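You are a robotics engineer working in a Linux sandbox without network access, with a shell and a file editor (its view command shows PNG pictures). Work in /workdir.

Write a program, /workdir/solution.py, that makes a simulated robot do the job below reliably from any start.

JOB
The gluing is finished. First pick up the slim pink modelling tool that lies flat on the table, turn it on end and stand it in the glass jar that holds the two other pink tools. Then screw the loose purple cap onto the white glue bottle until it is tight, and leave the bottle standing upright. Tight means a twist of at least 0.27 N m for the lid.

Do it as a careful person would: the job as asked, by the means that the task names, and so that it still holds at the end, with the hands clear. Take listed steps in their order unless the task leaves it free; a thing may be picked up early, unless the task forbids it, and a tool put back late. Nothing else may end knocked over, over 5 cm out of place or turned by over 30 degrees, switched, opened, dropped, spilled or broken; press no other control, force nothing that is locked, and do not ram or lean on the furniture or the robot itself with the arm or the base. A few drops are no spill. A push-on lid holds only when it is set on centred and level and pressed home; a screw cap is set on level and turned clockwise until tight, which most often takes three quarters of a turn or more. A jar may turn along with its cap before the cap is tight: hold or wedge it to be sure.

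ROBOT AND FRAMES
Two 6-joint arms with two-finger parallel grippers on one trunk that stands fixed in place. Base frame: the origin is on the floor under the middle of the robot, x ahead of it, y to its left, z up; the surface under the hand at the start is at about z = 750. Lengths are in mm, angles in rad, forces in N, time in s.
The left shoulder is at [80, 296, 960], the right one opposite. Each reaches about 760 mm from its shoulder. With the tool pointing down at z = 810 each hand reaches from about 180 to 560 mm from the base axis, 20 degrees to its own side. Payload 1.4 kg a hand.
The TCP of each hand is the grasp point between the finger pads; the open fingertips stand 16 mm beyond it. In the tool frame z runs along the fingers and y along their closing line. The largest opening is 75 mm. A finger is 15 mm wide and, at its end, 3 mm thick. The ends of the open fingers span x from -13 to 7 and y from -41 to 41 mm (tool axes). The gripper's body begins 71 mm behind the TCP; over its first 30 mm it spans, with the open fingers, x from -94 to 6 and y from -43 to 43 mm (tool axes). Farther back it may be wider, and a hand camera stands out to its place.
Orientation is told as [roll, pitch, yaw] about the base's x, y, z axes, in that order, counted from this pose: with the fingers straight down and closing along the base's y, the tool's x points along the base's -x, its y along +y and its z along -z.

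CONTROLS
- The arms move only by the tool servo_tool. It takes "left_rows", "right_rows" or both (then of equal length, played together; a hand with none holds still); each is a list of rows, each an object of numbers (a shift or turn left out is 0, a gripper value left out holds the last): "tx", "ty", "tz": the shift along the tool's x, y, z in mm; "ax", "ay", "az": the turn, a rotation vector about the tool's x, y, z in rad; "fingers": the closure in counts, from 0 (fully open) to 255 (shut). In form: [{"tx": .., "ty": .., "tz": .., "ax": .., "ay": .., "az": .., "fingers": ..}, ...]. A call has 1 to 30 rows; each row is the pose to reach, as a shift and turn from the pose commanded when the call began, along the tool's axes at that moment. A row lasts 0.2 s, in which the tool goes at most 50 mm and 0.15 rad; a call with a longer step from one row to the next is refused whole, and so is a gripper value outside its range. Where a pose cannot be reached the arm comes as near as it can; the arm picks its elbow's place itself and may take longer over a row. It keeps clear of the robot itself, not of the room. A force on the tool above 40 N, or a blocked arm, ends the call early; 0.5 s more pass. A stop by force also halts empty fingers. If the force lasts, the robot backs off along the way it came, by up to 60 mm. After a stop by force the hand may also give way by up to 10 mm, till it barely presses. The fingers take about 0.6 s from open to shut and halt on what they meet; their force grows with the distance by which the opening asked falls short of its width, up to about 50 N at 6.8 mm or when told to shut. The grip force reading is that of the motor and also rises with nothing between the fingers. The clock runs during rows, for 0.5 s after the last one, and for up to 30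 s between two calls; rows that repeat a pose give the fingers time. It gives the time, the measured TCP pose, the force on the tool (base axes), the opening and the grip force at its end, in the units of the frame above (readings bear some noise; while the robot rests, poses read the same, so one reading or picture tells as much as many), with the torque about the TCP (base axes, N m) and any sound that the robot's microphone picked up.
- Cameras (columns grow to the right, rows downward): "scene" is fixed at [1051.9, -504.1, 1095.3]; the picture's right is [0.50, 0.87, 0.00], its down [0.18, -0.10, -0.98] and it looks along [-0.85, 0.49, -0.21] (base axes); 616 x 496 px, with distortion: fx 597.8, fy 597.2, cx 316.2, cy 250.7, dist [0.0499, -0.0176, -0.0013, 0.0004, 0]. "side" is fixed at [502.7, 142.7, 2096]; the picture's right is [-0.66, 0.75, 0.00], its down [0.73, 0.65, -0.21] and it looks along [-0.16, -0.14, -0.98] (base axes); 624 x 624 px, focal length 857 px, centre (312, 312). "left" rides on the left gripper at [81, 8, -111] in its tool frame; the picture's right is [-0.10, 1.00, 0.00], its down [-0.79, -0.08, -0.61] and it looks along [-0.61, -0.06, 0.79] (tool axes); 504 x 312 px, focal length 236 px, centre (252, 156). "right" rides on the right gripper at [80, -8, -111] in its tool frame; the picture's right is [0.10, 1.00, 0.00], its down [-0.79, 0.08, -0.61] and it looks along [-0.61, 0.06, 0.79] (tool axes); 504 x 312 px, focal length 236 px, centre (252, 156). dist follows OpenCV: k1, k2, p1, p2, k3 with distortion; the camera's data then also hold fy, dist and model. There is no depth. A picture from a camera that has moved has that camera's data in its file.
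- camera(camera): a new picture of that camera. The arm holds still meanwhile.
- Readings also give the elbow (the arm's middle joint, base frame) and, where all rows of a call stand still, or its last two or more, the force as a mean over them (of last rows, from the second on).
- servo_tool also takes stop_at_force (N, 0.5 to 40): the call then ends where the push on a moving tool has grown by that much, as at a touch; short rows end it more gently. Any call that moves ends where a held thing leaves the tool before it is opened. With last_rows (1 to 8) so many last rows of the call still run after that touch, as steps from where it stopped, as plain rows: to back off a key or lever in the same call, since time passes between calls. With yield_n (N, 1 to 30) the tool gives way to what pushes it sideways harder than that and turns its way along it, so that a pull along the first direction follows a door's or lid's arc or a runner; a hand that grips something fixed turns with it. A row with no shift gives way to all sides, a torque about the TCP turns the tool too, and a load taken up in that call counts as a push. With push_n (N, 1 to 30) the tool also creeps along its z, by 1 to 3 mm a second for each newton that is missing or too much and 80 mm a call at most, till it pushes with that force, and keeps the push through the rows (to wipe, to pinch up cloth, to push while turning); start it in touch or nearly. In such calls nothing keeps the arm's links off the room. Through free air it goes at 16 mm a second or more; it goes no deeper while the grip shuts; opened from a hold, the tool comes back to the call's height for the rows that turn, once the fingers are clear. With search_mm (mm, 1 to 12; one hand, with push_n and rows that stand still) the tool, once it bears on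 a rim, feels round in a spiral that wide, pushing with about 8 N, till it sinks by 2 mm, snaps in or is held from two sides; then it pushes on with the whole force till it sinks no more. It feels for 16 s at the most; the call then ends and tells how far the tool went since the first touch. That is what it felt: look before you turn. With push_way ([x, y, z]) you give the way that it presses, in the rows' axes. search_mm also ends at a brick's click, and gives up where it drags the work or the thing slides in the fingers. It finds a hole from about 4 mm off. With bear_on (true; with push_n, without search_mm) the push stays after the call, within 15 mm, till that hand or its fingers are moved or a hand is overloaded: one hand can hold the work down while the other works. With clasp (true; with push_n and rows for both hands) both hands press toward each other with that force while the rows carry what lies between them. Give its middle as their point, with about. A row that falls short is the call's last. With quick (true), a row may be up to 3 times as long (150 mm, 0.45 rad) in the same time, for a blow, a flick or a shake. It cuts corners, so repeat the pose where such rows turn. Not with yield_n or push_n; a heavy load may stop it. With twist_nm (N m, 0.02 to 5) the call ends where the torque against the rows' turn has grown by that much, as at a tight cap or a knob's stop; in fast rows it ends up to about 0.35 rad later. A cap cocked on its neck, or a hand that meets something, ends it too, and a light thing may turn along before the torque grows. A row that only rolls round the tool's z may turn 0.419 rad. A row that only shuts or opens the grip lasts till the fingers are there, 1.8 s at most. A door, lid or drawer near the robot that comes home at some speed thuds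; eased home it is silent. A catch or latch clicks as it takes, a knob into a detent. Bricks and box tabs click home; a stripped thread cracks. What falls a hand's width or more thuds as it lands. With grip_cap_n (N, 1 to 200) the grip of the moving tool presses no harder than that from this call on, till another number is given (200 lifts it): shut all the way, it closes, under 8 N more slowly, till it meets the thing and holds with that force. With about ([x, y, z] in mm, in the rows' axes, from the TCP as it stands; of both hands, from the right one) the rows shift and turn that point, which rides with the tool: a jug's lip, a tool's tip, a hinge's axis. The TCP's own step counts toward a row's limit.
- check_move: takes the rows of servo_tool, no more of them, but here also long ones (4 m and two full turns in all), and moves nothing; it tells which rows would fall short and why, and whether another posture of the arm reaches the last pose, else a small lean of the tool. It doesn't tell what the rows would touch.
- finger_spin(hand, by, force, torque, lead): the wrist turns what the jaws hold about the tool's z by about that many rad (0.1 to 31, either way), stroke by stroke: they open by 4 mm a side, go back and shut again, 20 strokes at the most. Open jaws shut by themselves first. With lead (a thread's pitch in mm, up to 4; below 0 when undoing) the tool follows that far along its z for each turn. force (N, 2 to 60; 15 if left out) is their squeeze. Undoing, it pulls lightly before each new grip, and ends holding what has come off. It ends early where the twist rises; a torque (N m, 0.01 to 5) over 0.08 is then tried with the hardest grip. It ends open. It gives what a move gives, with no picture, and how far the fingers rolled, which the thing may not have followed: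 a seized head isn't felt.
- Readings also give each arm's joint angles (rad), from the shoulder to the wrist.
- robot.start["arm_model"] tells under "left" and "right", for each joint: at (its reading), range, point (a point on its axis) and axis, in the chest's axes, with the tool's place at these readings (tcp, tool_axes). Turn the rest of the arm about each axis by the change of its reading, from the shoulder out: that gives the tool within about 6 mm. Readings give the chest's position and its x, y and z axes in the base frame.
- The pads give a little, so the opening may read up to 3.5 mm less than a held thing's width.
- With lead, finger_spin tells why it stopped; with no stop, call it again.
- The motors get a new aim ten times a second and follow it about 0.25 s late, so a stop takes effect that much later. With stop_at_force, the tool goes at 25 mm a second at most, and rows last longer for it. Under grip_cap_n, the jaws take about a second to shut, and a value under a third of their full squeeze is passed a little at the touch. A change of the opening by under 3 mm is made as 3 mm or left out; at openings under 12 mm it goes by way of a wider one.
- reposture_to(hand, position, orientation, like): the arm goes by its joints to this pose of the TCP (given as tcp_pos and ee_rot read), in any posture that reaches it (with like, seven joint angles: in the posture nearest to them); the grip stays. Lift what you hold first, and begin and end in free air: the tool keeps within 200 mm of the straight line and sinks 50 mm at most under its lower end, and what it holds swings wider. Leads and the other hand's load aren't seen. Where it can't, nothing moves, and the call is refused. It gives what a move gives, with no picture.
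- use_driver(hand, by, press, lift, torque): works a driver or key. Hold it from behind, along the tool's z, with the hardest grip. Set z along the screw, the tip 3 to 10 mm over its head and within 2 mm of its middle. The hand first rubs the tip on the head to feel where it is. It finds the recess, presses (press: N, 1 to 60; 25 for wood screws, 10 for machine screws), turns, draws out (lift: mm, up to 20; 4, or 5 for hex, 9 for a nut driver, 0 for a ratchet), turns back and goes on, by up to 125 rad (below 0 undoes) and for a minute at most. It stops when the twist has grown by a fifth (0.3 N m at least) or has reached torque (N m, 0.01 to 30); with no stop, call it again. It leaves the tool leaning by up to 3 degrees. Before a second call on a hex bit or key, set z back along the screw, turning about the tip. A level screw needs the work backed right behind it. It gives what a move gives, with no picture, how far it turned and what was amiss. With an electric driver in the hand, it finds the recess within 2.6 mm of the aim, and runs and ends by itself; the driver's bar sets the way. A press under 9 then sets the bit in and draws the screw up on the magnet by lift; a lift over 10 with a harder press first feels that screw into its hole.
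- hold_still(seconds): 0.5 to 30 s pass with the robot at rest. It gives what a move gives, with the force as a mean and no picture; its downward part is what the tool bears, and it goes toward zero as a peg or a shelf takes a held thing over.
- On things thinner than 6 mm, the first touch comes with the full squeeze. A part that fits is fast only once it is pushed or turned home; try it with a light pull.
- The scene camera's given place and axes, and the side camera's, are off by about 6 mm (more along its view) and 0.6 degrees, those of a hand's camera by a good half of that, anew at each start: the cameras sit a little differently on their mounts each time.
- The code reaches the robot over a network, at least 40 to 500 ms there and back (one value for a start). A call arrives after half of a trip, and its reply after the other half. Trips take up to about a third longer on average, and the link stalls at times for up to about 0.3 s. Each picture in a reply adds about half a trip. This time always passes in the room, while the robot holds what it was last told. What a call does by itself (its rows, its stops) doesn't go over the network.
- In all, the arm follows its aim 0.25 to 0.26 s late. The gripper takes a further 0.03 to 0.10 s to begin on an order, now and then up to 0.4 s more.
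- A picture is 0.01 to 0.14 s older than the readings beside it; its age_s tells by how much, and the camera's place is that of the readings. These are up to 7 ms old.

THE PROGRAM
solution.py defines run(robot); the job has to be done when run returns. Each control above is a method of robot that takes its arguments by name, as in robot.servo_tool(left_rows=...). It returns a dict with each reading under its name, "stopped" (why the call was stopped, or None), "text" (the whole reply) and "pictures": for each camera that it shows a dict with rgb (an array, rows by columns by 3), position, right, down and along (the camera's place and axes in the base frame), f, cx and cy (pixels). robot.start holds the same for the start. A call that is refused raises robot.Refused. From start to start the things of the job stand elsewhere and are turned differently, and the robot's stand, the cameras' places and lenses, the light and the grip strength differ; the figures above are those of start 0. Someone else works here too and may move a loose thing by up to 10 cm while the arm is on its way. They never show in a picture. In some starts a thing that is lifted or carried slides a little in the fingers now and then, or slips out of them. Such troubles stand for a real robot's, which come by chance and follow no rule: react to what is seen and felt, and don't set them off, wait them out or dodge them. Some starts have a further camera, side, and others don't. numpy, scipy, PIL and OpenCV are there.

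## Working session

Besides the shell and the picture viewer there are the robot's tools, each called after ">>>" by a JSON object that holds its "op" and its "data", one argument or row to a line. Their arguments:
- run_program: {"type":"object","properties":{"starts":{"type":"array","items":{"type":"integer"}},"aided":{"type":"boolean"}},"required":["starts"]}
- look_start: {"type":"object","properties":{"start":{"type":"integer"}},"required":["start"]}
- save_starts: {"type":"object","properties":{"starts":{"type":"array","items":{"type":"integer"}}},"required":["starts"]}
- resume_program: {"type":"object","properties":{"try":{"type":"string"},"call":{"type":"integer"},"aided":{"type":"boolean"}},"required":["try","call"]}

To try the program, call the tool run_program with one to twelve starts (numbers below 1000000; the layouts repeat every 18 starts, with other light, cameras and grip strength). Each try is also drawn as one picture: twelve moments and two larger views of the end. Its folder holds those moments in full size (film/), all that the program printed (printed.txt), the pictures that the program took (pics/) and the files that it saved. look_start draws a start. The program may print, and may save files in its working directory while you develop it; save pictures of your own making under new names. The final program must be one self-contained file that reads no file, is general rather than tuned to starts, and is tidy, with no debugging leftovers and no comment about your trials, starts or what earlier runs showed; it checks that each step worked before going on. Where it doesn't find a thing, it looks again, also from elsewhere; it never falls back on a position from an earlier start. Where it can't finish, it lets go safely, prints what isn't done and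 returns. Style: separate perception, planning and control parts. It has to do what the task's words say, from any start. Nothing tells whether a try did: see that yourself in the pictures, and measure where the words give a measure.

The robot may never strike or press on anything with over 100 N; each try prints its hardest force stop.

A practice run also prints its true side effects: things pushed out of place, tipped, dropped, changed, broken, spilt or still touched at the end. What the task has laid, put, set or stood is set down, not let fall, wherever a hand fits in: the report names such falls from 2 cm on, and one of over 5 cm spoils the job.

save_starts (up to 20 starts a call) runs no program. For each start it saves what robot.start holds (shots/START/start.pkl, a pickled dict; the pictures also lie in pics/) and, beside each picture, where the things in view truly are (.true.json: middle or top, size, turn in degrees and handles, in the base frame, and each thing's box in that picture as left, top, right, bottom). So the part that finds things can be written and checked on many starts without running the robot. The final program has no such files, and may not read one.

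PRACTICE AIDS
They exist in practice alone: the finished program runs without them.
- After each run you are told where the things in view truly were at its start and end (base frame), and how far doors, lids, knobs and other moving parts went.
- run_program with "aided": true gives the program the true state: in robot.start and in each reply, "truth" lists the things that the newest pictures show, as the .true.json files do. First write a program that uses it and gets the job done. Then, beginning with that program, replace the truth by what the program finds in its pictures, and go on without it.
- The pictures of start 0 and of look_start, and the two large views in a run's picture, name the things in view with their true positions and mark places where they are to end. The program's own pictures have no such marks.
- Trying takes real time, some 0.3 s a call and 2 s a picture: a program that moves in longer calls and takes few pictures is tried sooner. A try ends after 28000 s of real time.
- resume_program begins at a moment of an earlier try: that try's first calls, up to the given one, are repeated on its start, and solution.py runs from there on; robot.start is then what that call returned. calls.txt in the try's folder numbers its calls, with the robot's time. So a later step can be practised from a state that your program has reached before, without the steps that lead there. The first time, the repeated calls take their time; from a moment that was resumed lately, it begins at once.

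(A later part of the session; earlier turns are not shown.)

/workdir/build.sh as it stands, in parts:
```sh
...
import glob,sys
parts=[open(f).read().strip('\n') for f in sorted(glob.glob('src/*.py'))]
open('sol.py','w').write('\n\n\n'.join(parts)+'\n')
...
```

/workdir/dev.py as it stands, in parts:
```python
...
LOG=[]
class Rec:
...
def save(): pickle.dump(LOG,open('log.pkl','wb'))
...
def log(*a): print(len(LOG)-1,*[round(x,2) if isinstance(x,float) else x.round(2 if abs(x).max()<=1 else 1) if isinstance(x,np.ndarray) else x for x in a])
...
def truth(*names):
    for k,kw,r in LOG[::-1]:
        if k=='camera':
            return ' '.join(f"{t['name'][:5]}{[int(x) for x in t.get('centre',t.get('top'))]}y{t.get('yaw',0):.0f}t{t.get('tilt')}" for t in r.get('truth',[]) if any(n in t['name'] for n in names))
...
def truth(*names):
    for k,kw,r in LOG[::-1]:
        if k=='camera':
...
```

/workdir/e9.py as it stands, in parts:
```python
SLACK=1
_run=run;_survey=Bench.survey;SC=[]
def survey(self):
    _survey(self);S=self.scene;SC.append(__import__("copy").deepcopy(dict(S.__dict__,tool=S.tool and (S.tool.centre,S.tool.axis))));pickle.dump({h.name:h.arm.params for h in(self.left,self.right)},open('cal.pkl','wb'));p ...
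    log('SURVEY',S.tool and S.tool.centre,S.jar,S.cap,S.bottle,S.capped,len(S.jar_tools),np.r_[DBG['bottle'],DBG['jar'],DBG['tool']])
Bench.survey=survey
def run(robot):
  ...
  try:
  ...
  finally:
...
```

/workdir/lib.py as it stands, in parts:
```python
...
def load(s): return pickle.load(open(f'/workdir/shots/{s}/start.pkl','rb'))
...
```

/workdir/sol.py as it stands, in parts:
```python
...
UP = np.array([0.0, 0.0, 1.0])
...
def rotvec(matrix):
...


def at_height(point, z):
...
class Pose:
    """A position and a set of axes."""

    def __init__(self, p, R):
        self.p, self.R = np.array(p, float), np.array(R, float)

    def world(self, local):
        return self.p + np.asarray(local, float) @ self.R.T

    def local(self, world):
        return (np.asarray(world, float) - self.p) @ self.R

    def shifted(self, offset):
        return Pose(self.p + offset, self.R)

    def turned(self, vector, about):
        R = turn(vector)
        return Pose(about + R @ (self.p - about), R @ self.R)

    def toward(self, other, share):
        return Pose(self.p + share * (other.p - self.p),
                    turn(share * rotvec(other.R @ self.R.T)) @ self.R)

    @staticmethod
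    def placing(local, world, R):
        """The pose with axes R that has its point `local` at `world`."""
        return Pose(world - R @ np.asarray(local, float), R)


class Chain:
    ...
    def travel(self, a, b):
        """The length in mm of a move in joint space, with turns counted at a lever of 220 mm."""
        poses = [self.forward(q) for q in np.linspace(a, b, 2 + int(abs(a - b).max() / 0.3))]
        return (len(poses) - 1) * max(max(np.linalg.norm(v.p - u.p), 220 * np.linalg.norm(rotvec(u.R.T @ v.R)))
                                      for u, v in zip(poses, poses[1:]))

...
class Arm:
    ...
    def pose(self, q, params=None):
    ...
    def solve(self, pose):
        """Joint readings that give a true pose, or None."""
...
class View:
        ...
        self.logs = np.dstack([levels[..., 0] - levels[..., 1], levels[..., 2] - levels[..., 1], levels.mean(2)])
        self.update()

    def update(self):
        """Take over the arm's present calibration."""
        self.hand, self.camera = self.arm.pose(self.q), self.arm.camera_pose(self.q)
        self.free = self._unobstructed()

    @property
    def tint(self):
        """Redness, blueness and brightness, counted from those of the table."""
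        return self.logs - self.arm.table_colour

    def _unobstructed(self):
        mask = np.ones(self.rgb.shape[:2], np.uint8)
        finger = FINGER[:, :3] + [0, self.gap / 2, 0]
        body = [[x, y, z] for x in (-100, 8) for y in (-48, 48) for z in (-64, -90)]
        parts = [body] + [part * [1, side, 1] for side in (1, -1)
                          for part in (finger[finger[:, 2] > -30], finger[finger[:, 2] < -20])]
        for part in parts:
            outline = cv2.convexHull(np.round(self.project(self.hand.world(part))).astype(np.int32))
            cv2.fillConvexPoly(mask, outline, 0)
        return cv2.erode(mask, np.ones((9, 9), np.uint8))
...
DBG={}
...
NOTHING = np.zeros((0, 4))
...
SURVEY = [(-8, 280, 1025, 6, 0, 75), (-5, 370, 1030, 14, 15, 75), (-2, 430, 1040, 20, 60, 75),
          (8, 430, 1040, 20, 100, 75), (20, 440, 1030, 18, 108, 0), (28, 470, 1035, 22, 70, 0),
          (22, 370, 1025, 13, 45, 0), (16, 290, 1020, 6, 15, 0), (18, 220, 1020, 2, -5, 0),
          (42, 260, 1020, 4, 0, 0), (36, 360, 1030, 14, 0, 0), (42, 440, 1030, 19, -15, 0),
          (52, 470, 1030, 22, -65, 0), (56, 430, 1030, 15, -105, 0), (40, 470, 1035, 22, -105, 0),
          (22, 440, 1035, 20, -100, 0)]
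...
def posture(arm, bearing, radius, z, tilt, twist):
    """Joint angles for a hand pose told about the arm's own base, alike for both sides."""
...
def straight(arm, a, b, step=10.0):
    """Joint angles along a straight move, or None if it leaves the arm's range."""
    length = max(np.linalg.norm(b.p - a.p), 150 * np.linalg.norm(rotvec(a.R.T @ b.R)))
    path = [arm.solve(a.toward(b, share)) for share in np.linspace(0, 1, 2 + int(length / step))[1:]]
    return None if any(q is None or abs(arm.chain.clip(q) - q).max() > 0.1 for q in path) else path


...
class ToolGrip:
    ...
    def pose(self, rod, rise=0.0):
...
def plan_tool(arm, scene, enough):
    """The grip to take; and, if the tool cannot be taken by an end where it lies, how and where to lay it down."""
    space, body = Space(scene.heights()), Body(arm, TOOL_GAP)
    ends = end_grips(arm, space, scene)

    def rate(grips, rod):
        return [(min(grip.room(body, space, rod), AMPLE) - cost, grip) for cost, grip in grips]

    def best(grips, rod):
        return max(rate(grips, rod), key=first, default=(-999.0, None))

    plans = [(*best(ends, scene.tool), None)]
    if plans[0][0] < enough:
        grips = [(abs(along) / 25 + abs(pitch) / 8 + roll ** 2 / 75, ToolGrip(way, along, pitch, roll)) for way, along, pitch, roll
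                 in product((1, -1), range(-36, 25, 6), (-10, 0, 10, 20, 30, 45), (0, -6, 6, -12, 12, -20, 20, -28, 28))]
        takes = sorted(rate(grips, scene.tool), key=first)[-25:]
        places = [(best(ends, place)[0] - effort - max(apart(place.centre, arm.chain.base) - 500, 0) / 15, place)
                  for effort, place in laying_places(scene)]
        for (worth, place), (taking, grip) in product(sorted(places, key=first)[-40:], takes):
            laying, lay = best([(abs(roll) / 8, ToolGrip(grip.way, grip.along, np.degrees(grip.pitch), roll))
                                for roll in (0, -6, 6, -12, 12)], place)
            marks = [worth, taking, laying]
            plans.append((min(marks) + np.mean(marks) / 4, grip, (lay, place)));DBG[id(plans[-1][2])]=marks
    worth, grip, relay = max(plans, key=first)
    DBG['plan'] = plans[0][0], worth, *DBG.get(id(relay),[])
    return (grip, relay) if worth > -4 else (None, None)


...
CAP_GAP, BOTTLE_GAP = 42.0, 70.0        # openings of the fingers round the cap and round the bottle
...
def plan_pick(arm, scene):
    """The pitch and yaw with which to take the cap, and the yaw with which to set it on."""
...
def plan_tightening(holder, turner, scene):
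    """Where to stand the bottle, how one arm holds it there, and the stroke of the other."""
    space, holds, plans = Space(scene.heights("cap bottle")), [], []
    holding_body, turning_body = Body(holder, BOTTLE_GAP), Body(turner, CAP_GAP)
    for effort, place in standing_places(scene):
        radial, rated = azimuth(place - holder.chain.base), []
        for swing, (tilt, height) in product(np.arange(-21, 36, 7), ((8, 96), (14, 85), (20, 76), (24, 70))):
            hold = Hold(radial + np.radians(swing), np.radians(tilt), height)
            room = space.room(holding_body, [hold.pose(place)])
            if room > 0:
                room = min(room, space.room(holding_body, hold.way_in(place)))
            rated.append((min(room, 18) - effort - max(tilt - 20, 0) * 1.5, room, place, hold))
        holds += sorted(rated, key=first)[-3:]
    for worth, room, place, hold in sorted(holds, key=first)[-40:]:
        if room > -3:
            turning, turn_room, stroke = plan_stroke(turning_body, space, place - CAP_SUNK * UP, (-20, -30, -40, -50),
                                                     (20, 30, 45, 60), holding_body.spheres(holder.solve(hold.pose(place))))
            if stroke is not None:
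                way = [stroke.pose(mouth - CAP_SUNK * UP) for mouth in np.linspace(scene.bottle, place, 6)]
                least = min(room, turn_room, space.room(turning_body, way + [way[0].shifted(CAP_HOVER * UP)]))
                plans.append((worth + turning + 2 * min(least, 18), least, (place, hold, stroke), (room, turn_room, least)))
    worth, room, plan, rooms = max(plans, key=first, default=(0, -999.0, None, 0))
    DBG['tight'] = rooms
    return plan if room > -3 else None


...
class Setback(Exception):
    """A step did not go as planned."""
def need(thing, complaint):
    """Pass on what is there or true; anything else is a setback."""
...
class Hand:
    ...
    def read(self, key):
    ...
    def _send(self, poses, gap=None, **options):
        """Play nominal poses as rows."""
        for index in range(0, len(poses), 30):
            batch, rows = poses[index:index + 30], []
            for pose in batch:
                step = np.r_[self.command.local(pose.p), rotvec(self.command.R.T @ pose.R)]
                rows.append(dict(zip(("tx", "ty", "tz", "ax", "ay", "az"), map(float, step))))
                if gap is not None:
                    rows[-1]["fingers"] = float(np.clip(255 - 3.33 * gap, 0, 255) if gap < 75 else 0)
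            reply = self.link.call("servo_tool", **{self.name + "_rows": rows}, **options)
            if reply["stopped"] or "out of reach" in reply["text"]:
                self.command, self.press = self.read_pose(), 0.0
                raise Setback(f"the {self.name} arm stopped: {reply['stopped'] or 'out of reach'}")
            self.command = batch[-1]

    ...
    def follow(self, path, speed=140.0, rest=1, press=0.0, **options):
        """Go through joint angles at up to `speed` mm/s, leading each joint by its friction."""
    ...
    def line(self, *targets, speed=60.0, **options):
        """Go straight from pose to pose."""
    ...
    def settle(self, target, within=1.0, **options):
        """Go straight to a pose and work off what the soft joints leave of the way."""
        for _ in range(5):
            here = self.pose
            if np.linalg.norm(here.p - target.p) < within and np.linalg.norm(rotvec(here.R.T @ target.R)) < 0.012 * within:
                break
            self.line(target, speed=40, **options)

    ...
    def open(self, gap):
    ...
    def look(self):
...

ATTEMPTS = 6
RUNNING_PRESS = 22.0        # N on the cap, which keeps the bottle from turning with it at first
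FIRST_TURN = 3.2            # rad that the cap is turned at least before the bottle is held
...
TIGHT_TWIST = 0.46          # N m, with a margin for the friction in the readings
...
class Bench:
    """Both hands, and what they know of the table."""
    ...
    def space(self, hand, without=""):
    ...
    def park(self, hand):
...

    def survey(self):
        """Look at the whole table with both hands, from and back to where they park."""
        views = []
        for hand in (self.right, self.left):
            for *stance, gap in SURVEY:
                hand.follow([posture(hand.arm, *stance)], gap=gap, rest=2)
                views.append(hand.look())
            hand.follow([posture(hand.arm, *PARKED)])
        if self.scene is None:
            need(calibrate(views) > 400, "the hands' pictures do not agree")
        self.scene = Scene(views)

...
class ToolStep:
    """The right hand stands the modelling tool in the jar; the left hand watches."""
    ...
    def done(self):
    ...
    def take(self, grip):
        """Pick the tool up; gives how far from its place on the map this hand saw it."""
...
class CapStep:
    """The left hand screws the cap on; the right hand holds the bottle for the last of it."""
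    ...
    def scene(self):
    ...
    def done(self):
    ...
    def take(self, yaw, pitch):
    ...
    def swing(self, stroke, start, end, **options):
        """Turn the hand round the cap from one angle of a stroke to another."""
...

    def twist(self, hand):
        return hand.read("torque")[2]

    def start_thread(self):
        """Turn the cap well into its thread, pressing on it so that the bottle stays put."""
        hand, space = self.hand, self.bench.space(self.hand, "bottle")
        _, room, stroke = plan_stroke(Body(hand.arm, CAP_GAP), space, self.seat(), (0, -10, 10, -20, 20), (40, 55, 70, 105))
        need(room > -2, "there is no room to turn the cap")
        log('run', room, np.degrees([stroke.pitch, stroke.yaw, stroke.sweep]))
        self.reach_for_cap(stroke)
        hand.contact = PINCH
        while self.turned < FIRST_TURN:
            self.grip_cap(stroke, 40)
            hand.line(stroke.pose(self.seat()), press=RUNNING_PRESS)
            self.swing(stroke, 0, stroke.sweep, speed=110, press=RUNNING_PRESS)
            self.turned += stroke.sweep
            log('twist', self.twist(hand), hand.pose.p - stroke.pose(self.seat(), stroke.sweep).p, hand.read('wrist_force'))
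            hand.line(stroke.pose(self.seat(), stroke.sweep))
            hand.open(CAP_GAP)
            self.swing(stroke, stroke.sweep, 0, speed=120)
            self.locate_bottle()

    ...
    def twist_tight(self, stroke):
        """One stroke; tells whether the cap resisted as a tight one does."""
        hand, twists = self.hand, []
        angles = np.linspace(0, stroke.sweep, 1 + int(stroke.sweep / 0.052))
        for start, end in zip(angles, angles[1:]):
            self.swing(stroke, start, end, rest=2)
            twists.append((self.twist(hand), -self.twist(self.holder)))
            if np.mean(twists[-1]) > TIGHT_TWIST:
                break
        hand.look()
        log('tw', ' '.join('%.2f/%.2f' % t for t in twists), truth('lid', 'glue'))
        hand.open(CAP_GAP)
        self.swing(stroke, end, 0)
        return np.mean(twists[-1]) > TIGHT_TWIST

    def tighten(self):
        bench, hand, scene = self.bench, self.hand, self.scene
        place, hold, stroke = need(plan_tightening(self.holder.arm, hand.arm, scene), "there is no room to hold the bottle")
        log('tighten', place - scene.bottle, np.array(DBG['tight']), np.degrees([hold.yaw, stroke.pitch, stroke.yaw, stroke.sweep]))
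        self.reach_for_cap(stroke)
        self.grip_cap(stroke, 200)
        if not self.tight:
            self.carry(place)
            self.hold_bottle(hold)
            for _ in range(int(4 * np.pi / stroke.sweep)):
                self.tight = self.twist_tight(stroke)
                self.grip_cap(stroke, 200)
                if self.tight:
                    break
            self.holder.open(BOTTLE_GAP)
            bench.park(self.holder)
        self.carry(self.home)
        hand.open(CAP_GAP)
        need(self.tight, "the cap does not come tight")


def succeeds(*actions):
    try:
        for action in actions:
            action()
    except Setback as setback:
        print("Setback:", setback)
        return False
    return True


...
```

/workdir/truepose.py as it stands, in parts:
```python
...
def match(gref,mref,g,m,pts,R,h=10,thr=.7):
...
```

```bash
cd /workdir && cat rp.py | head -60; python3 - <<'P'
import pickle,numpy as np
np.set_printoptions(precision=3,suppress=True,linewidth=170)
for d,rng in (('027_start23',range(322,330)),('027_start28',range(346,356)),('027_start33',range(323,330))):
  L=pickle.load(open('runs/%s/log.pkl'%d,'rb'));print(d)
  for j in rng:
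    k,kw,rr=L[j]
    if 'left_joint angles' in rr:
        rows=kw.get('left_rows');print(j,rr['left_joint angles'],rr['left_finger_gap'],rr['left_torque'],rows and (len(rows),np.array(list(rows[-1].values()))),[l[:80] for l in rr['text'].split('\n') if ':' not in l[:28]])
P
```

```text
# development: rebuild views from a log
from sol import *
import pickle,sys,time
np.set_printoptions(precision=2,suppress=True,linewidth=170)
class Fake:
    def __init__(s,st): s.start=st
def replay(d,upto=None):
    Lg=pickle.load(open(d+'/log.pkl','rb'));f=Fake(Lg[0][2]);link=Link(f);H={n:Hand(link,n) for n in('left','right')};views=[]
    for n,(k,kw,r) in enumerate(Lg[1:upto],1):
        if k=='camera':
            if kw['camera'] not in H: continue
            f.camera=lambda camera,r=r:r;v=H[kw['camera']].look();v.pic=r['pictures'][kw['camera']];v.n=n;v.truth=r.get('truth');views.append(v)
        else:
            link.readings.update(r)
            for nm,h in H.items():
                rows=kw.get(nm+'_rows')
                if k=='servo_tool' and not rows: continue
                if k!='servo_tool' and kw.get('hand')!=nm: continue
                q0=getattr(h,'qlast',None)
                if k!='servo_tool' or r['stopped'] or 'out of reach' in r['text'] or 'push_n' in kw: h.command=h.read_pose()
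                else:
                    w=rows[-1];h.command=Pose(h.command.world([w.get(a,0) for a in('tx','ty','tz')]),h.command.R@turn([w.get(a,0) for a in('ax','ay','az')]))
                if q0 is not None: h.track=getattr(h,'track',[])+[(h.q,h.aim,q0)]
                h.qlast=h.q
    return H,views,Lg
def startno(d): return int(d.rstrip('/').split('start')[-1])
def loaded(d):
    H,V,Lg=replay(d);C=pickle.load(open(d+'/cal.pkl','rb'))
    for k in H: H[k].arm.params=C[k]
    for v in V: v.update()
    note_table_colour(V[:32]);tr={}
    for r in Lg:
        for t in r[2].get('truth',[]):
            n=t['name']
            if n=='lid' and t['size'][2]!=18: continue
            tr.setdefault(n,np.array(t.get('centre',t.get('top'))))
    return H,V,Lg,tr
def withcal(d,upto=None):
    import os
    c='runs/017_start%d'%startno(d);c=d if os.path.exists(d+'/cal.pkl') else c;H,V,Lg=replay(d,upto);C=pickle.load(open(c+'/cal.pkl','rb'))
    for k in H: H[k].arm.params=C[k]
    for v in V: v.update()
    note_table_colour(V[:32]);return H,V,Lg,pickle.load(open(c+'/scene.pkl','rb'))
def crop(v,pts,centre,size=400,z=3,col=(0,255,0)):
    I=cv2.resize(v.rgb[...,::-1],None,fx=z,fy=z,interpolation=cv2.INTER_CUBIC);px=lambda p:tuple(int(x) for x in v.project(p)*z+(z-1)/2+.5)
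    for p in pts: cv2.circle(I,px(p),1,col,-1)
    x0,y0=np.clip(np.array(px(centre))-size//2,0,[504*z-size,312*z-size]);return I[y0:y0+size,x0:x0+size]
def bottle_pts(m): return np.vstack([ring(m,9.8,20),ring(m-19*UP,14.3,24),ring(m-66*UP,27,32)])
def trace(d,a,b,name,local=(0,0,0)):
    Lg=pickle.load(open(d+'/log.pkl','rb'));H,V,_=replay(d,2);C=pickle.load(open(d+'/cal.pkl','rb'));h=H[name];h.arm.params=C[name]
    for n in range(a,b):
        k,kw,r=Lg[n]
        if k=='camera':
            print(n,'cam',[(t['name'][:4],t['centre'],t.get('yaw'),t.get('tilt')) for t in r.get('truth',[]) if t['name'] in('glue bottle','spoon modelling tool') or t['name']=='lid' and t['size'][2]==18]);continue
        h.link.readings.update(r);print(n,len(kw.get(name+'_rows',[])),h.pose.world(local).round(1),h.gap,h.read('wrist_force'),h.read('torque'),r['stopped'] or '',r.get('sound') or '')
def scene_of(d,k=0):
    D=pickle.load(open(d+'/scenes.pkl','rb'))[k];S=Scene.__new__(Scene);S.__dict__.update(D);S.tool=D['tool'] and Rod(*D['tool']);return S
def arms_of(d):
    H,V,Lg=replay(d,2);C=pickle.load(open(d+'/cal.pkl','rb'))
    for k in H: H[k].arm.params=C[k]
027_start23
322 [0.302, 0.819, 0.0, 1.042, 1.234, 1.253, 1.738] 28.3 [0.05, -0.05, 0.33] (7, array([ 0.417,  1.011, -0.278, -0.022,  0.003,  0.067])) ["left joints allow a turn about the tool's z of: [0.873, -0.349]"]
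323 [0.302, 0.86, 0.0, 0.967, 1.29, 1.251, 1.67] 28.3 [-0.01, -0.07, 0.39] (7, array([ 0.671,  1.419, -0.626, -0.024, -0.   ,  0.066])) ["left joints allow a turn about the tool's z of: [0.698, -0.349]"]
324 [0.305, 0.908, 0.0, 0.881, 1.354, 1.251, 1.607] 28.3 [-0.09, -0.1, 0.48] (7, array([ 1.477,  1.58 ,  0.741, -0.024, -0.008,  0.066])) ["left joints allow a turn about the tool's z of: [0.524, -0.349]"]
325 [0.304, 0.965, 0.0, 0.777, 1.428, 1.25, 1.545] 28.3 [-0.1, -0.1, 0.5] (7, array([-3.387, -0.068, -0.221, -0.019, -0.003,  0.053])) ["left joints allow a turn about the tool's z of: [0.349, -0.524]"]
326 [0.305, 1.016, 0.0, 0.684, 1.487, 1.25, 1.487] 28.3 [-0.13, -0.03, 0.54] (7, array([ 0.858, -1.387,  1.195, -0.014, -0.004,  0.064])) ["left joints allow a turn about the tool's z of: [0.0, -0.524]"]
328 [0.304, 1.014, 0.0, 0.686, 1.484, 1.248, 1.497] 41.4 [0.01, 0.0, 0.0] (3, array([  0.  ,   0.  ,   0.  ,   0.  ,   0.  ,   0.  , 115.14])) ['left hand out of reach, approached as far as the arm can: row 1 (row 1: the arm ', "left joints allow a turn about the tool's z of: [0.175, -0.524]"]
329 [0.304, 1.014, 0.0, 0.686, 1.484, 1.248, 1.497] 41.4 [0.01, 0.0, 0.0] (3, array([  0.  ,   0.  ,   0.  ,   0.  ,   0.  ,   0.  , 115.14])) ["left joints allow a turn about the tool's z of: [0.175, -0.524]"]
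027_start28
346 [0.246, 0.698, 0.0, 1.25, 1.147, 1.271, 1.504] 28.4 [-0.02, 0.0, -0.02] (6, array([  0.,   0.,   0.,   0.,   0.,   0., 255.])) ["left joints allow a turn about the tool's z of: [3.665, -0.524]"]
347 [0.246, 0.726, 0.0, 1.206, 1.183, 1.269, 1.482] 28.4 [0.02, -0.18, 0.47] (7, array([-3.905,  2.139,  5.913, -0.038, -0.   ,  0.049])) ["left joints allow a turn about the tool's z of: [3.665, -0.524]"]
348 [0.246, 0.775, 0.0, 1.126, 1.246, 1.267, 1.396] 28.4 [0.05, -0.14, 0.53] (7, array([-1.301,  1.814,  0.836, -0.029,  0.001,  0.086])) ["left joints allow a turn about the tool's z of: [3.491, -0.698]"]
349 [0.25, 0.806, 0.0, 1.072, 1.286, 1.267, 1.363] 28.4 [-0.07, -0.07, 0.82] (7, array([ 0.938,  1.299,  1.347, -0.022, -0.004,  0.068])) ["left joints allow a turn about the tool's z of: [3.491, -0.698]"]
351 [0.25, 0.806, 0.0, 1.072, 1.288, 1.274, 1.29] 41.6 [-0.08, 0.01, 0.02] (3, array([  0.  ,   0.  ,   0.  ,   0.  ,   0.  ,   0.  , 115.14])) ["left joints allow a turn about the tool's z of: [3.491, -0.698]"]
352 [0.246, 0.705, 0.0, 1.257, 1.145, 1.276, 1.501] 41.6 [0.04, 0.02, -0.04] (8, array([ 0.205, -2.973, -7.051,  0.084, -0.002, -0.213])) ["left joints allow a turn about the tool's z of: [3.665, -0.524]"]
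353 [0.246, 0.702, 0.0, 1.257, 1.148, 1.271, 1.506] 41.6 [0.03, -0.06, -0.05] (2, array([ 2.38 , -1.168, -4.833,  0.005,  0.008, -0.004])) ["left joints allow a turn about the tool's z of: [2.618, -0.524]"]
354 [0.244, 0.702, 0.0, 1.257, 1.148, 1.271, 1.504] 41.6 [-0.01, 0.0, -0.01] (2, array([-0.515, -0.208,  0.456, -0.002,  0.   ,  0.008])) ["left joints allow a turn about the tool's z of: [2.618, -0.524]"]
355 [0.244, 0.702, 0.0, 1.248, 1.152, 1.271, 1.504] 41.6 [0.01, -0.04, 0.01] (2, array([-0.035, -0.785, -0.483,  0.001,  0.   , -0.001])) ["left joints allow a turn about the tool's z of: [3.665, -0.524]"]
027_start33
323 [0.368, 0.663, 0.0, 1.4, 0.993, 1.056, 1.751] 28.6 [-0.01, 0.08, -0.09] (6, array([  0.,   0.,   0.,   0.,   0.,   0., 255.])) ["left joints allow a turn about the tool's z of: [3.84, -0.175]"]
324 [0.365, 0.702, 0.0, 1.33, 1.054, 1.056, 1.717] 28.6 [-0.05, -0.12, 0.5] (7, array([-3.963, -1.723,  3.099, -0.042,  0.008,  0.049])) ["left joints allow a turn about the tool's z of: [3.84, -0.349]"]
325 [0.361, 0.75, 0.0, 1.25, 1.124, 1.045, 1.632] 28.6 [0.09, 0.01, 0.7] (7, array([ 0.209,  2.455,  0.461, -0.037,  0.01 ,  0.084])) ["left joints allow a turn about the tool's z of: [3.665, -0.349]"]
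327 [0.361, 0.752, 0.0, 1.244, 1.136, 1.045, 1.569] 41.5 [0.05, -0.06, 0.03] (3, array([  0.  ,   0.  ,   0.  ,   0.  ,   0.  ,   0.  , 115.14])) ["left joints allow a turn about the tool's z of: [3.665, -0.349]"]
328 [0.367, 0.67, 0.0, 1.4, 0.995, 1.04, 1.742] 41.5 [-0.01, 0.02, -0.04] (7, array([ 4.075, -0.695, -1.65 ,  0.072, -0.007, -0.13 ])) ["left joints allow a turn about the tool's z of: [3.84, -0.175]"]
329 [0.367, 0.67, 0.0, 1.391, 1.007, 1.045, 1.744] 41.5 [-0.07, -0.03, -0.03] (2, array([ 0.549, -1.763, -2.875,  0.006, -0.01 , -0.001])) ["left joints allow a turn about the tool's z of: [3.84, -0.175]"]
```

```bash
cd /workdir && cat > t25.py <<'P'
import pickle,numpy as np,glob,sys,os
for d in sorted(sum([glob.glob('runs/%s_start*'%a) for a in sys.argv[1:]],[])):
    if not os.path.exists(d+'/log.pkl'): continue
    L=pickle.load(open(d+'/log.pkl','rb'));last={};ev=[];held={'left':0,'right':0}
    for i,(k,kw,r) in enumerate(L):
        if r.get('stopped') and 'held thing' in r['stopped']: ev.append('SLIP@%d(%s z%d)'%(i,r['stopped'][17:23],r[('left' if 'left hand' in r['stopped'] else 'right')+'_tcp_pos'][2]))
        for t in r.get('truth',[]):
            n=t['name']
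            if n=='lid': n+=str(t['size'][2])
            if n in('paint brush',) or 'cord' in n: continue
            p=np.array(t.get('centre',t.get('top')))
            if n in last and np.linalg.norm(p-last[n][1])>12 and abs(p[2]-last[n][1][2])<3 and (n not in('spoon modelling tool','glue bottle') and not (n.startswith('lid18') and p[2]>800) or i<80): ev.append('%s %d->%d %s'%(n,last[n][0],i,(p-last[n][1]).round()))
            last[n]=(i,p)
    print(d[5:],ev[:6])
P
python3 t25.py 024 025 026 027
```

```text
024_start1 ['pink booklet 63->79 [333.  97.   0.]', 'pink booklet cover 63->79 [333.  99.   0.]', 'pink booklet cover 96->100 [-333.  -99.    0.]', 'pink booklet 96->111 [-333.  -97.    0.]', 'pink booklet 120->165 [333.  97.   0.]', 'pink booklet cover 159->165 [333.  99.   0.]']
024_start10 []
024_start15 []
024_start22 ['tool jar 217->218 [ 50. -25.   0.]', 'cone modelling tool 217->218 [ 52. -24.   0.]', 'ball modelling tool 217->218 [ 55. -26.   1.]', 'glass tool jar 217->218 [ 50. -25.   0.]', 'SLIP@219( (left z804)']
025_start19 []
025_start2 []
025_start22 ['pink booklet cover 22->81 [333.  99.   0.]', 'pink booklet 22->81 [333.  97.   0.]', 'SLIP@82( (righ z937)', 'pink booklet cover 83->86 [-333.  -99.    0.]', 'pink booklet 83->86 [-333.  -97.    0.]']
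025_start3 []
025_start6 []
025_start7 []
026_start11 []
026_start12 ['SLIP@79((right z822)']
026_start13 []
026_start14 []
026_start16 []
026_start17 ['SLIP@619((left  z931)']
026_start8 []
026_start9 []
027_start21 ['SLIP@79((right z812)']
027_start22 ['SLIP@80((right z823)', 'SLIP@421((left  z940)', 'SLIP@509((left  z936)']
027_start23 ['SLIP@424((left  z930)']
027_start25 []
027_start26 ['spoon modelling tool 78->79 [-20. -79.   1.]']
027_start28 []
027_start33 ['spoon modelling tool 78->79 [-20. -77.   1.]']
027_start8 []
```

```bash
cd /workdir && cp -r src src_bak_027 && python3 - <<'P'
import re
def sub(f,a,b,n=1):
    s=open('src/'+f).read();assert s.count(a)>=1,(f,a);open('src/'+f,'w').write(s.replace(a,b) if n==0 else s.replace(a,b,n))
sub('10_geometry.py','''    @staticmethod
    def placing''','''    def distance(self, other, lever):
        """The way to another pose in mm, or the turn to it counted at a lever, whichever is more."""
        return max(np.linalg.norm(other.p - self.p), lever * np.linalg.norm(rotvec(self.R.T @ other.R)))

    @staticmethod
    def placing''')
sub('10_geometry.py','''        """The length in mm of a move in joint space, with turns counted at a lever of 220 mm."""''','''        """The length in mm of a move in joint space."""''')
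sub('10_geometry.py','''max(max(np.linalg.norm(v.p - u.p), 220 * np.linalg.norm(rotvec(u.R.T @ v.R)))
                                      for u, v in zip(poses, poses[1:]))''','''max(u.distance(v, 220) for u, v in zip(poses, poses[1:]))''')
sub('35_plans.py','''    length = max(np.linalg.norm(b.p - a.p), 150 * np.linalg.norm(rotvec(a.R.T @ b.R)))
    path = [arm.solve(a.toward(b, share)) for share in np.linspace(0, 1, 2 + int(length / step))[1:]]''','''    path = [arm.solve(a.toward(b, share)) for share in np.linspace(0, 1, 2 + int(a.distance(b, 150) / step))[1:]]''')
sub('40_control.py','''            here = self.pose
            if np.linalg.norm(here.p - target.p) < within and np.linalg.norm(rotvec(here.R.T @ target.R)) < 0.012 * within:
''','''            if self.pose.distance(target, 83) < within:
''')
sub('40_control.py','''                raise Setback(f"the {self.name} arm stopped: {reply['stopped'] or 'out of reach'}")
''','''                need(not reply["stopped"], f"the {self.name} arm was {reply['stopped']}")
                need(self.command.distance(poses[-1], 83) < 14, f"the {self.name} arm does not reach a pose")
                return
''')
# survey from elsewhere
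sub('50_job.py','''ATTEMPTS = 6
''','''SURVEY_SHIFTS = (0, 0, 5, -5, 2, -3, 7, -7, 0)      # one for each attempt at a step, in degrees round the shoulders
''')
sub('50_job.py','''    def survey(self):''','''    def survey(self, shift):''')
sub('50_job.py','''            for *stance, gap in SURVEY:
                hand.follow([posture(hand.arm, *stance)], gap=gap, rest=2)''','''            for bearing, *stance, gap in SURVEY:
                hand.follow([posture(hand.arm, bearing + shift, *stance)], gap=gap, rest=2)''')
sub('51_cap.py','''        """One stroke; tells whether the cap resisted as a tight one does."""
        hand, twists = self.hand, []
        angles = np.linspace(0, stroke.sweep, 1 + int(stroke.sweep / 0.052))
        for start, end in zip(angles, angles[1:]):
            self.swing(stroke, start, end, rest=2)
            twists.append((self.twist(hand), -self.twist(self.holder)))
            if np.mean(twists[-1]) > TIGHT_TWIST:
                break
        hand.look()
        log('tw', ' '.join('%.2f/%.2f' % t for t in twists), truth('lid', 'glue'))
        hand.open(CAP_GAP)
        self.swing(stroke, end, 0)
        return np.mean(twists[-1]) > TIGHT_TWIST
''','''        """One stroke in small steps, which ends where the cap resists as a tight one does."""
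        hand = self.hand
        twists = []  #dev
        angles = np.linspace(0, stroke.sweep, 1 + int(stroke.sweep / 0.052))
        for start, end in zip(angles, angles[1:]):
            self.swing(stroke, start, end, rest=2)
            twists.append((hand.twist, -self.holder.twist))  #dev
            self.tight = (hand.twist - self.holder.twist) / 2 > TIGHT_TWIST
            if self.tight:
                break
        log('tw', ' '.join('%.2f/%.2f' % t for t in twists))
        hand.open(CAP_GAP)
        self.swing(stroke, end, 0)
''')
sub('51_cap.py','''    def twist(self, hand):
        return hand.read("torque")[2]

''','')
sub('51_cap.py',"self.twist(hand)","hand.twist")
sub('40_control.py','''    @property
    def body(self):''','''    @property
    def twist(self):
        """The torque on the hand about the vertical."""
        return self.read("torque")[2]

    @property
    def body(self):''')
sub('51_cap.py','''                self.tight = self.twist_tight(stroke)
''','''                self.twist_tight(stroke)
''')
sub('51_cap.py','''        hand.look()
        log('carried', hand.pose.p - goal.p, truth('lid', 'glue'))''','''        log('carried', hand.pose.p - goal.p)''')
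s=open('src/51_cap.py').read();i=s.index('def succeeds')
open('src/51_cap.py','w').write(s[:i].rstrip()+'\n')
open('src/52_run.py','w').write('''def succeeds(action, *arguments):
    """Whether an action runs to its end; whatever cuts it short is told, so that the caller can recover."""
    try:
        action(*arguments)
    except Exception as trouble:
        print("Setback:", trouble)
        log_trouble(trouble)  #dev
        return False
    return True


def insist(action, complaint):
    need(any(succeeds(action) for _ in range(3)), complaint)


def survey_table(bench, shift=0):
    """Survey the table, if need be again from other places."""
    need(any(succeeds(bench.survey, shift + more) for more in (0, 3, -3)), "the table cannot be surveyed")


def carry_out(bench, step):
    """Try a step until a new look at the table shows it done."""
    for shift in SURVEY_SHIFTS:
        succeeds(step.attempt)
        insist(step.let_go, "the hands cannot let go")
        insist(bench.park_both, "the hands cannot be brought clear")
        survey_table(bench, shift)
        if step.done():
            return True
    return False


def run(robot):
    bench = Bench(robot)
    steps = [ToolStep(bench), CapStep(bench)]
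    try:
        insist(bench.rise, "the hands cannot be raised")
        survey_table(bench)
        while steps and carry_out(bench, steps[0]):
            steps.pop(0)
    except Setback as setback:
        print("Stopped:", setback)
    for step in steps:
        print("Not done:", step.goal)
''')
sub('36_toolplans.py',";DBG[id(plans[-1][2])]=marks","\n            DBG[id(plans[-1][2])] = marks")
sub('37_capplans.py','''(place, hold, stroke), (room, turn_room, least)))
    worth, room, plan, rooms = max(plans, key=first, default=(0, -999.0, None, 0))
    DBG['tight'] = rooms
''','''(place, hold, stroke)))
                DBG[id(plans[-1][2])] = room, turn_room, least
    _, room, plan = max(plans, key=first, default=(0, -999.0, None))
    DBG['tight'] = DBG.get(id(plan))
''')
open('build.sh','w').write('''#!/bin/bash
cd /workdir; python3 - "$@" <<'P'
import glob,re
parts=[open(f).read().strip('\\n') for f in sorted(glob.glob('src/*.py'))]
text='\\n\\n\\n'.join(parts)+'\\n'
open('sol.py','w').write(text)
clean='\\n'.join(l for l in text.split('\\n') if not re.match(r'\\s*(log\\(|DBG)',l) and not l.endswith('#dev'))
open('final.py','w').write(re.sub(r'\\n{4,}','\\n\\n\\n',clean))
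P
''')
P
sed -i 's/^def survey(self):/def survey(self,shift):/; s/_survey(self);/_survey(self,shift);/' e9.py
cat >> dev.py <<'P'
def log_trouble(e):
    if not isinstance(e,Setback):
        import traceback;print('Error',traceback.format_exc())
P
sh build.sh; python3 -m pyflakes final.py 2>&1 | head; grep -nE 'DBG|log\(|truth|#dev' final.py; awk 'length>120' final.py | wc -l; wc final.py
```

```text
  File "<stdin>", line 134
    open('build.sh','w').write('''#!/bin/bash
                               ^
SyntaxError: unterminated triple-quoted string literal (detected at line 141)
bash: syntax error near unexpected token `('
bash: `sed -i 's/^def survey(self):/def survey(self,shift):/; s/_survey(self);/_survey(self,shift);/' e9.py'
```

```bash
cd /workdir && diff -r src src_bak_027 && cat > ed.py <<'EOF'
def sub(f,a,b,n=1):
    s=open('/workdir/src/'+f).read();assert s.count(a)>=1,(f,a);open('/workdir/src/'+f,'w').write(s.replace(a,b) if n==0 else s.replace(a,b,n))
EOF
cat > build.py <<'EOF'
import glob,re
parts=[open(f).read().strip('\n') for f in sorted(glob.glob('/workdir/src/*.py'))]
text='\n\n\n'.join(parts)+'\n'
open('/workdir/sol.py','w').write(text)
clean='\n'.join(l for l in text.split('\n') if not re.match(r'\s*(log\(|DBG)',l) and not l.endswith('#dev'))
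open('/workdir/final.py','w').write(re.sub(r'\n{4,}','\n\n\n',clean))
EOF
echo 'python3 /workdir/build.py' > build.sh
python3 - <<'EOF'
from ed import sub
sub('10_geometry.py','''    @staticmethod
    def placing''','''    def distance(self, other, lever):
        """The way to another pose in mm, or the turn to it counted at a lever, whichever is more."""
        return max(np.linalg.norm(other.p - self.p), lever * np.linalg.norm(rotvec(self.R.T @ other.R)))

    @staticmethod
    def placing''')
sub('10_geometry.py','''        """The length in mm of a move in joint space, with turns counted at a lever of 220 mm."""''','''        """The length in mm of a move in joint space."""''')
sub('10_geometry.py','''max(max(np.linalg.norm(v.p - u.p), 220 * np.linalg.norm(rotvec(u.R.T @ v.R)))
                                      for u, v in zip(poses, poses[1:]))''','''max(u.distance(v, 220) for u, v in zip(poses, poses[1:]))''')
sub('35_plans.py','''    length = max(np.linalg.norm(b.p - a.p), 150 * np.linalg.norm(rotvec(a.R.T @ b.R)))
    path = [arm.solve(a.toward(b, share)) for share in np.linspace(0, 1, 2 + int(length / step))[1:]]''','''    path = [arm.solve(a.toward(b, share)) for share in np.linspace(0, 1, 2 + int(a.distance(b, 150) / step))[1:]]''')
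sub('40_control.py','''            here = self.pose
            if np.linalg.norm(here.p - target.p) < within and np.linalg.norm(rotvec(here.R.T @ target.R)) < 0.012 * within:
''','''            if self.pose.distance(target, 83) < within:
''')
sub('40_control.py','''                raise Setback(f"the {self.name} arm stopped: {reply['stopped'] or 'out of reach'}")
''','''                need(not reply["stopped"], f"the {self.name} arm was {reply['stopped']}")
                need(self.command.distance(poses[-1], 83) < 14, f"the {self.name} arm does not reach a pose")
                return
''')
sub('50_job.py','''ATTEMPTS = 6
''','''SURVEY_SHIFTS = (0, 0, 5, -5, 2, -3, 7, -7, 0)      # one for each attempt at a step, in degrees round the shoulders
''')
sub('50_job.py','''    def survey(self):''','''    def survey(self, shift):''')
sub('50_job.py','''            for *stance, gap in SURVEY:
                hand.follow([posture(hand.arm, *stance)], gap=gap, rest=2)''','''            for bearing, *stance, gap in SURVEY:
                hand.follow([posture(hand.arm, bearing + shift, *stance)], gap=gap, rest=2)''')
sub('51_cap.py','''        """One stroke; tells whether the cap resisted as a tight one does."""
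        hand, twists = self.hand, []
        angles = np.linspace(0, stroke.sweep, 1 + int(stroke.sweep / 0.052))
        for start, end in zip(angles, angles[1:]):
            self.swing(stroke, start, end, rest=2)
            twists.append((self.twist(hand), -self.twist(self.holder)))
            if np.mean(twists[-1]) > TIGHT_TWIST:
                break
        hand.look()
        log('tw', ' '.join('%.2f/%.2f' % t for t in twists), truth('lid', 'glue'))
        hand.open(CAP_GAP)
        self.swing(stroke, end, 0)
        return np.mean(twists[-1]) > TIGHT_TWIST
''','''        """One stroke in small steps, which ends where the cap resists as a tight one does."""
        hand = self.hand
        twists = []  #dev
        angles = np.linspace(0, stroke.sweep, 1 + int(stroke.sweep / 0.052))
        for start, end in zip(angles, angles[1:]):
            self.swing(stroke, start, end, rest=2)
            twists.append((hand.twist, -self.holder.twist))  #dev
            self.tight = (hand.twist - self.holder.twist) / 2 > TIGHT_TWIST
            if self.tight:
                break
        log('tw', ' '.join('%.2f/%.2f' % t for t in twists))
        hand.open(CAP_GAP)
        self.swing(stroke, end, 0)
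''')
sub('51_cap.py','''    def twist(self, hand):
        return hand.read("torque")[2]

''','')
sub('51_cap.py',"self.twist(hand)","hand.twist")
sub('40_control.py','''    @property
    def body(self):''','''    @property
    def twist(self):
        """The torque on the hand about the vertical."""
        return self.read("torque")[2]

    @property
    def body(self):''')
sub('51_cap.py','''                self.tight = self.twist_tight(stroke)
''','''                self.twist_tight(stroke)
''')
sub('51_cap.py','''        hand.look()
        log('carried', hand.pose.p - goal.p, truth('lid', 'glue'))''','''        log('carried', hand.pose.p - goal.p)''')
s=open('src/51_cap.py').read();i=s.index('def succeeds')
open('src/51_cap.py','w').write(s[:i].rstrip()+'\n')
open('src/52_run.py','w').write('''def succeeds(action, *arguments):
    """Whether an action runs to its end; whatever cuts it short is told, so that the caller can recover."""
    try:
        action(*arguments)
    except Exception as trouble:
        print("Setback:", trouble)
        log_trouble(trouble)  #dev
        return False
    return True


def insist(action, complaint):
    need(any(succeeds(action) for _ in range(3)), complaint)


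def survey_table(bench, shift=0):
    """Survey the table, if need be again from other places."""
    need(any(succeeds(bench.survey, shift + more) for more in (0, 3, -3)), "the table cannot be surveyed")


def carry_out(bench, step):
    """Try a step until a new look at the table shows it done."""
    for shift in SURVEY_SHIFTS:
        succeeds(step.attempt)
        insist(step.let_go, "the hands cannot let go")
        insist(bench.park_both, "the hands cannot be brought clear")
        survey_table(bench, shift)
        if step.done():
            return True
    return False


def run(robot):
    bench = Bench(robot)
    steps = [ToolStep(bench), CapStep(bench)]
    try:
        insist(bench.rise, "the hands cannot be raised")
        survey_table(bench)
        while steps and carry_out(bench, steps[0]):
            steps.pop(0)
    except Setback as setback:
        print("Stopped:", setback)
    for step in steps:
        print("Not done:", step.goal)
''')
sub('36_toolplans.py',";DBG[id(plans[-1][2])]=marks","\n            DBG[id(plans[-1][2])] = marks")
sub('37_capplans.py','''(place, hold, stroke), (room, turn_room, least)))
    worth, room, plan, rooms = max(plans, key=first, default=(0, -999.0, None, 0))
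    DBG['tight'] = rooms
''','''(place, hold, stroke)))
                DBG[id(plans[-1][2])] = room, turn_room, least
    _, room, plan = max(plans, key=first, default=(0, -999.0, None))
    DBG['tight'] = DBG.get(id(plan))
''')
EOF
sed -i 's/^def survey(self):/def survey(self,shift):/; s/_survey(self);/_survey(self,shift);/' e9.py
cat >> dev.py <<'EOF'
def log_trouble(e):
    if not isinstance(e,Setback):
        import traceback;print('Error',traceback.format_exc())
EOF
sh build.sh; python3 -m pyflakes final.py 2>&1 | head -5; grep -nE 'DBG|log\(|truth|#dev' final.py; awk 'length>120' final.py | wc -l; wc final.py
```

```text
python3.13: No module named pyflakes
240:        levels = np.log(self.rgb.astype(np.float32) + 8)
1319:                worth = min(room, 18) + 6 * np.log(sweep / max(sweeps)) - 6 * abs(pitch)
14
 1987 11100 94043 final.py
```

```bash
cd /workdir && cat > e10.py <<'EOF'
def run(robot):
    b=Bench(Rec(robot));b.rise();b.survey(0);c=CapStep(b);h=b.left;out=[]
    import io,contextlib
    def cap():
        for k,kw,r in LOG[::-1]:
            for t in r.get('truth',[]):
                if t['name']=='lid' and sorted(t['size'])[0]==18 or t['name']=='lid' and t['size'][2]==18: return t
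    pickle.dump({x.name:x.arm.params for x in(b.left,b.right)},open('cal.pkl','wb'))
    off=b.scene.cap-at_height(cap()['centre'],750)
    try:
      for rise in (30,50,70,90,120,150,170):
        with contextlib.redirect_stdout(io.StringIO()):
            pitch,taking,setting=plan_pick(h.arm,b.scene);c.take(taking,pitch);p=h.pose;h.way_out=[]
            h.line(p.shifted((rise-8)*UP));h.load=NOTHING;h.line(p.shifted((rise+25)*UP),gap=44,rest=6)
        h.look();t=cap();print(rise,t['centre'],t.get('tilt'),t.get('yaw'))
        if t.get('tilt',0)>20: break
        b.scene.cap=at_height(t['centre'],750)+off
    finally:
      b.park(h);save()
EOF
cat sol.py dev.py e10.py > solution.py
```

```text
(no output)
```

>>> {"op": "run_program", "data": {
  "starts": [0,5],
  "aided": true
}}

```text
start 0: the program ran to its end; ended at 328 s after 192 calls; force stops 0; side effects: glue/cap was dropped, not set down; picture: runs/028_start0/film.png
truly, at the start (base frame, mm): spoon modelling tool middle [501.0, -53.0, 754.0], turned 78.0 degrees; tool jar top [540.0, 61.0, 756.0], turned 111.0 degrees; glue bottle middle [460.0, 236.0, 826.0], turned 96.0 degrees; paint brush middle [341.0, 194.0, 837.0], turned 90.0 degrees; paint brush middle [334.0, 150.0, 838.0], turned 91.0 degrees; paint brush middle [376.0, 165.0, 837.0], turned 90.0 degrees; brush cup middle [350.0, 170.0, 795.0], turned 90.0 degrees; banding wheel plate middle [385.0, 335.0, 800.0], turned to -0.0 degrees (shut 0.0, open 360.0); banding wheel middle [385.0, 335.0, 770.0], turned 90.0 degrees; clear plastic bag middle [402.0, -232.0, 770.0]; white clay ball middle [397.0, -256.0, 772.0]; lid middle [420.0, 110.0, 759.0], turned 90.0 degrees; lid middle [545.0, -210.0, 969.0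], turned 130.0 degrees; blue paint pot lid middle [522.0, 312.0, 779.0], turned 90.0 degrees; yellow paint pot lid middle [535.0, 200.0, 779.0], turned 90.0 degrees; blue paint pot middle [522.0, 312.0, 765.0], turned 90.0 degrees
truly, at the end (base frame, mm): spoon modelling tool middle [501.0, -53.0, 754.0], turned 78.0 degrees; tool jar top [540.0, 61.0, 756.0], turned 111.0 degrees; glue bottle middle [460.0, 236.0, 826.0], turned 96.0 degrees; banding wheel plate middle [385.0, 335.0, 800.0], turned to -0.0 degrees (shut 0.0, open 360.0); paint brush middle [341.0, 194.0, 837.0], turned 90.0 degrees; resin lamp middle [405.0, 560.0, 795.0], turned 90.0 degrees; lid middle [545.0, -210.0, 969.0], turned 130.0 degrees; banding wheel middle [385.0, 335.0, 770.0], turned 90.0 degrees; clear plastic bag middle [402.0, -232.0, 770.0]; paint brush middle [376.0, 165.0, 837.0], turned 90.0 degrees; white clay ball middle [397.0, -256.0, 772.0]; paint brush middle [334.0, 150.0, 838.0], turned 91.0 degrees; brush cup middle [350.0, 170.0, 795.0], turned 90.0 degrees; blue paint pot lid middle [522.0, 312.0, 779.0], turned 90.0 degrees; water bottle middle [545.0, -210.0, 862.0], turned 130.0 degrees; green paint pot lid middle [551.0, 381.0, 779.0], turned 90.0 degrees
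truly, parts that move: banding wheel plate turns from 0 (shut) to 360 (open) degrees: -0 at the start, -0 to -0 on the way, -0 at the end; resin lamp drawer slides from 0 (shut) to 100 (open) mm: 0 at the start, 0 to 0 on the way, 0 at the end; pink booklet cover turns from 0 (shut) to 178 (open) degrees: -0 at the start, -0 to -0 on the way, -0 at the end
30 [416.0, 111.0, 759.0] 0 90.0
50 [415.0, 111.0, 759.0] 0 90.0
70 [414.0, 110.0, 759.0] 0 90.0
90 [411.0, 112.0, 759.0] 0 91.0
120 [407.0, 111.0, 759.0] 0 91.0
150 [407.0, 110.0, 759.0] 0 92.0
170 [408.0, 108.0, 759.0] 0 93.0

start 5: the program crashed; ended at 302 s after 169 calls; force stops 0; side effects: glue/cap is still touched; picture: runs/028_start5/film.png
truly, at the start (base frame, mm): spoon modelling tool middle [551.0, -103.0, 754.0], turned 78.0 degrees; tool jar top [590.0, 11.0, 756.0], turned 111.0 degrees; glue bottle middle [492.0, 168.0, 826.0], turned 6.0 degrees; paint brush middle [391.0, 144.0, 837.0], turned 90.0 degrees; paint brush middle [384.0, 101.0, 838.0], turned 91.0 degrees; paint brush middle [425.0, 116.0, 837.0], turned 90.0 degrees; brush cup middle [400.0, 120.0, 795.0], turned 90.0 degrees; banding wheel plate middle [435.0, 285.0, 800.0], turned to -0.0 degrees (shut 0.0, open 360.0); clear plastic bag middle [452.0, -282.0, 770.0]; banding wheel middle [435.0, 285.0, 770.0], turned 90.0 degrees; white clay ball middle [447.0, -306.0, 772.0]; lid middle [470.0, 60.0, 759.0], turned 90.0 degrees; toothpick middle [345.0, -35.0, 751.0], turned 88.0 degrees; lid middle [595.0, -260.0, 969.0], turned 130.0 degrees; magenta clay pendant middle [381.0, -55.0, 755.0], turned 108.0 degrees; pink booklet cover middle [380.0, -189.0, 753.0], turned to -0.0 degrees (shut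 0.0, open 178.0)
truly, at the end (base frame, mm): spoon modelling tool middle [551.0, -103.0, 754.0], turned 78.0 degrees; tool jar top [590.0, 11.0, 756.0], turned 111.0 degrees; glue bottle middle [492.0, 168.0, 826.0], turned 6.0 degrees; lid middle [298.0, 404.0, 1060.0], turned -125.0 degrees; resin lamp middle [455.0, 510.0, 795.0], turned 90.0 degrees; banding wheel plate middle [435.0, 285.0, 800.0], turned to -0.0 degrees (shut 0.0, open 360.0); clear plastic bag middle [452.0, -282.0, 770.0]; lid middle [595.0, -260.0, 969.0], turned 130.0 degrees; white clay ball middle [447.0, -306.0, 772.0]; paint brush middle [391.0, 144.0, 837.0], turned 90.0 degrees; banding wheel middle [435.0, 285.0, 770.0], turned 90.0 degrees; resin lamp drawer middle [492.0, 510.0, 774.0], slid to 0.0 (shut 0.0, open 100.0); paint brush middle [384.0, 101.0, 838.0], turned 91.0 degrees; paint brush middle [425.0, 116.0, 837.0], turned 90.0 degrees; pink booklet cover middle [380.0, -189.0, 753.0], turned to -0.0 degrees (shut 0.0, open 178.0); pink booklet middle [380.0, -188.0, 751.0], turned -74.0 degrees
truly, parts that move: banding wheel plate turns from 0 (shut) to 360 (open) degrees: -0 at the start, -0 to -0 on the way, -0 at the end; pink booklet cover turns from 0 (shut) to 178 (open) degrees: -0 at the start, -0 to -0 on the way, -0 at the end; resin lamp drawer slides from 0 (shut) to 100 (open) mm: 0 at the start, 0 to 0 on the way, 0 at the end; resin lamp button slides from 0 (shut) to 2 (open) mm: -0 at the start, -0 to -0 on the way, -0 at the end
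30 [468.0, 62.0, 759.0] 0 91.0
50 [467.0, 61.0, 759.0] 0 91.0
70 [466.0, 61.0, 759.0] 0 93.0
90 [464.0, 61.0, 759.0] 0 95.0
Traceback (most recent call last):
  File "solution.py", line 2079, in run
    h.line(p.shifted((rise-8)*UP));h.load=NOTHING;h.line(p.shifted((rise+25)*UP),gap=44,rest=6)
                                                  ~~~~~~^^^^^^^^^^^^^^^^^^^^^^^^^^^^^^^^^^^^^^^
  File "solution.py", line 1524, in line
    need(None not in parts, f"the {self.name} arm does not reach a pose")
    ~~~~^^^^^^^^^^^^^^^^^^^^^^^^^^^^^^^^^^^^^^^^^^^^^^^^^^^^^^^^^^^^^^^^^
  File "solution.py", line 1402, in need
    raise Setback(complaint)
<run_path>.Setback: the left arm does not reach a pose
```

```bash
cd /workdir; cat sol.py dev.py e9.py > solution.py
```

```text
(no output)
```

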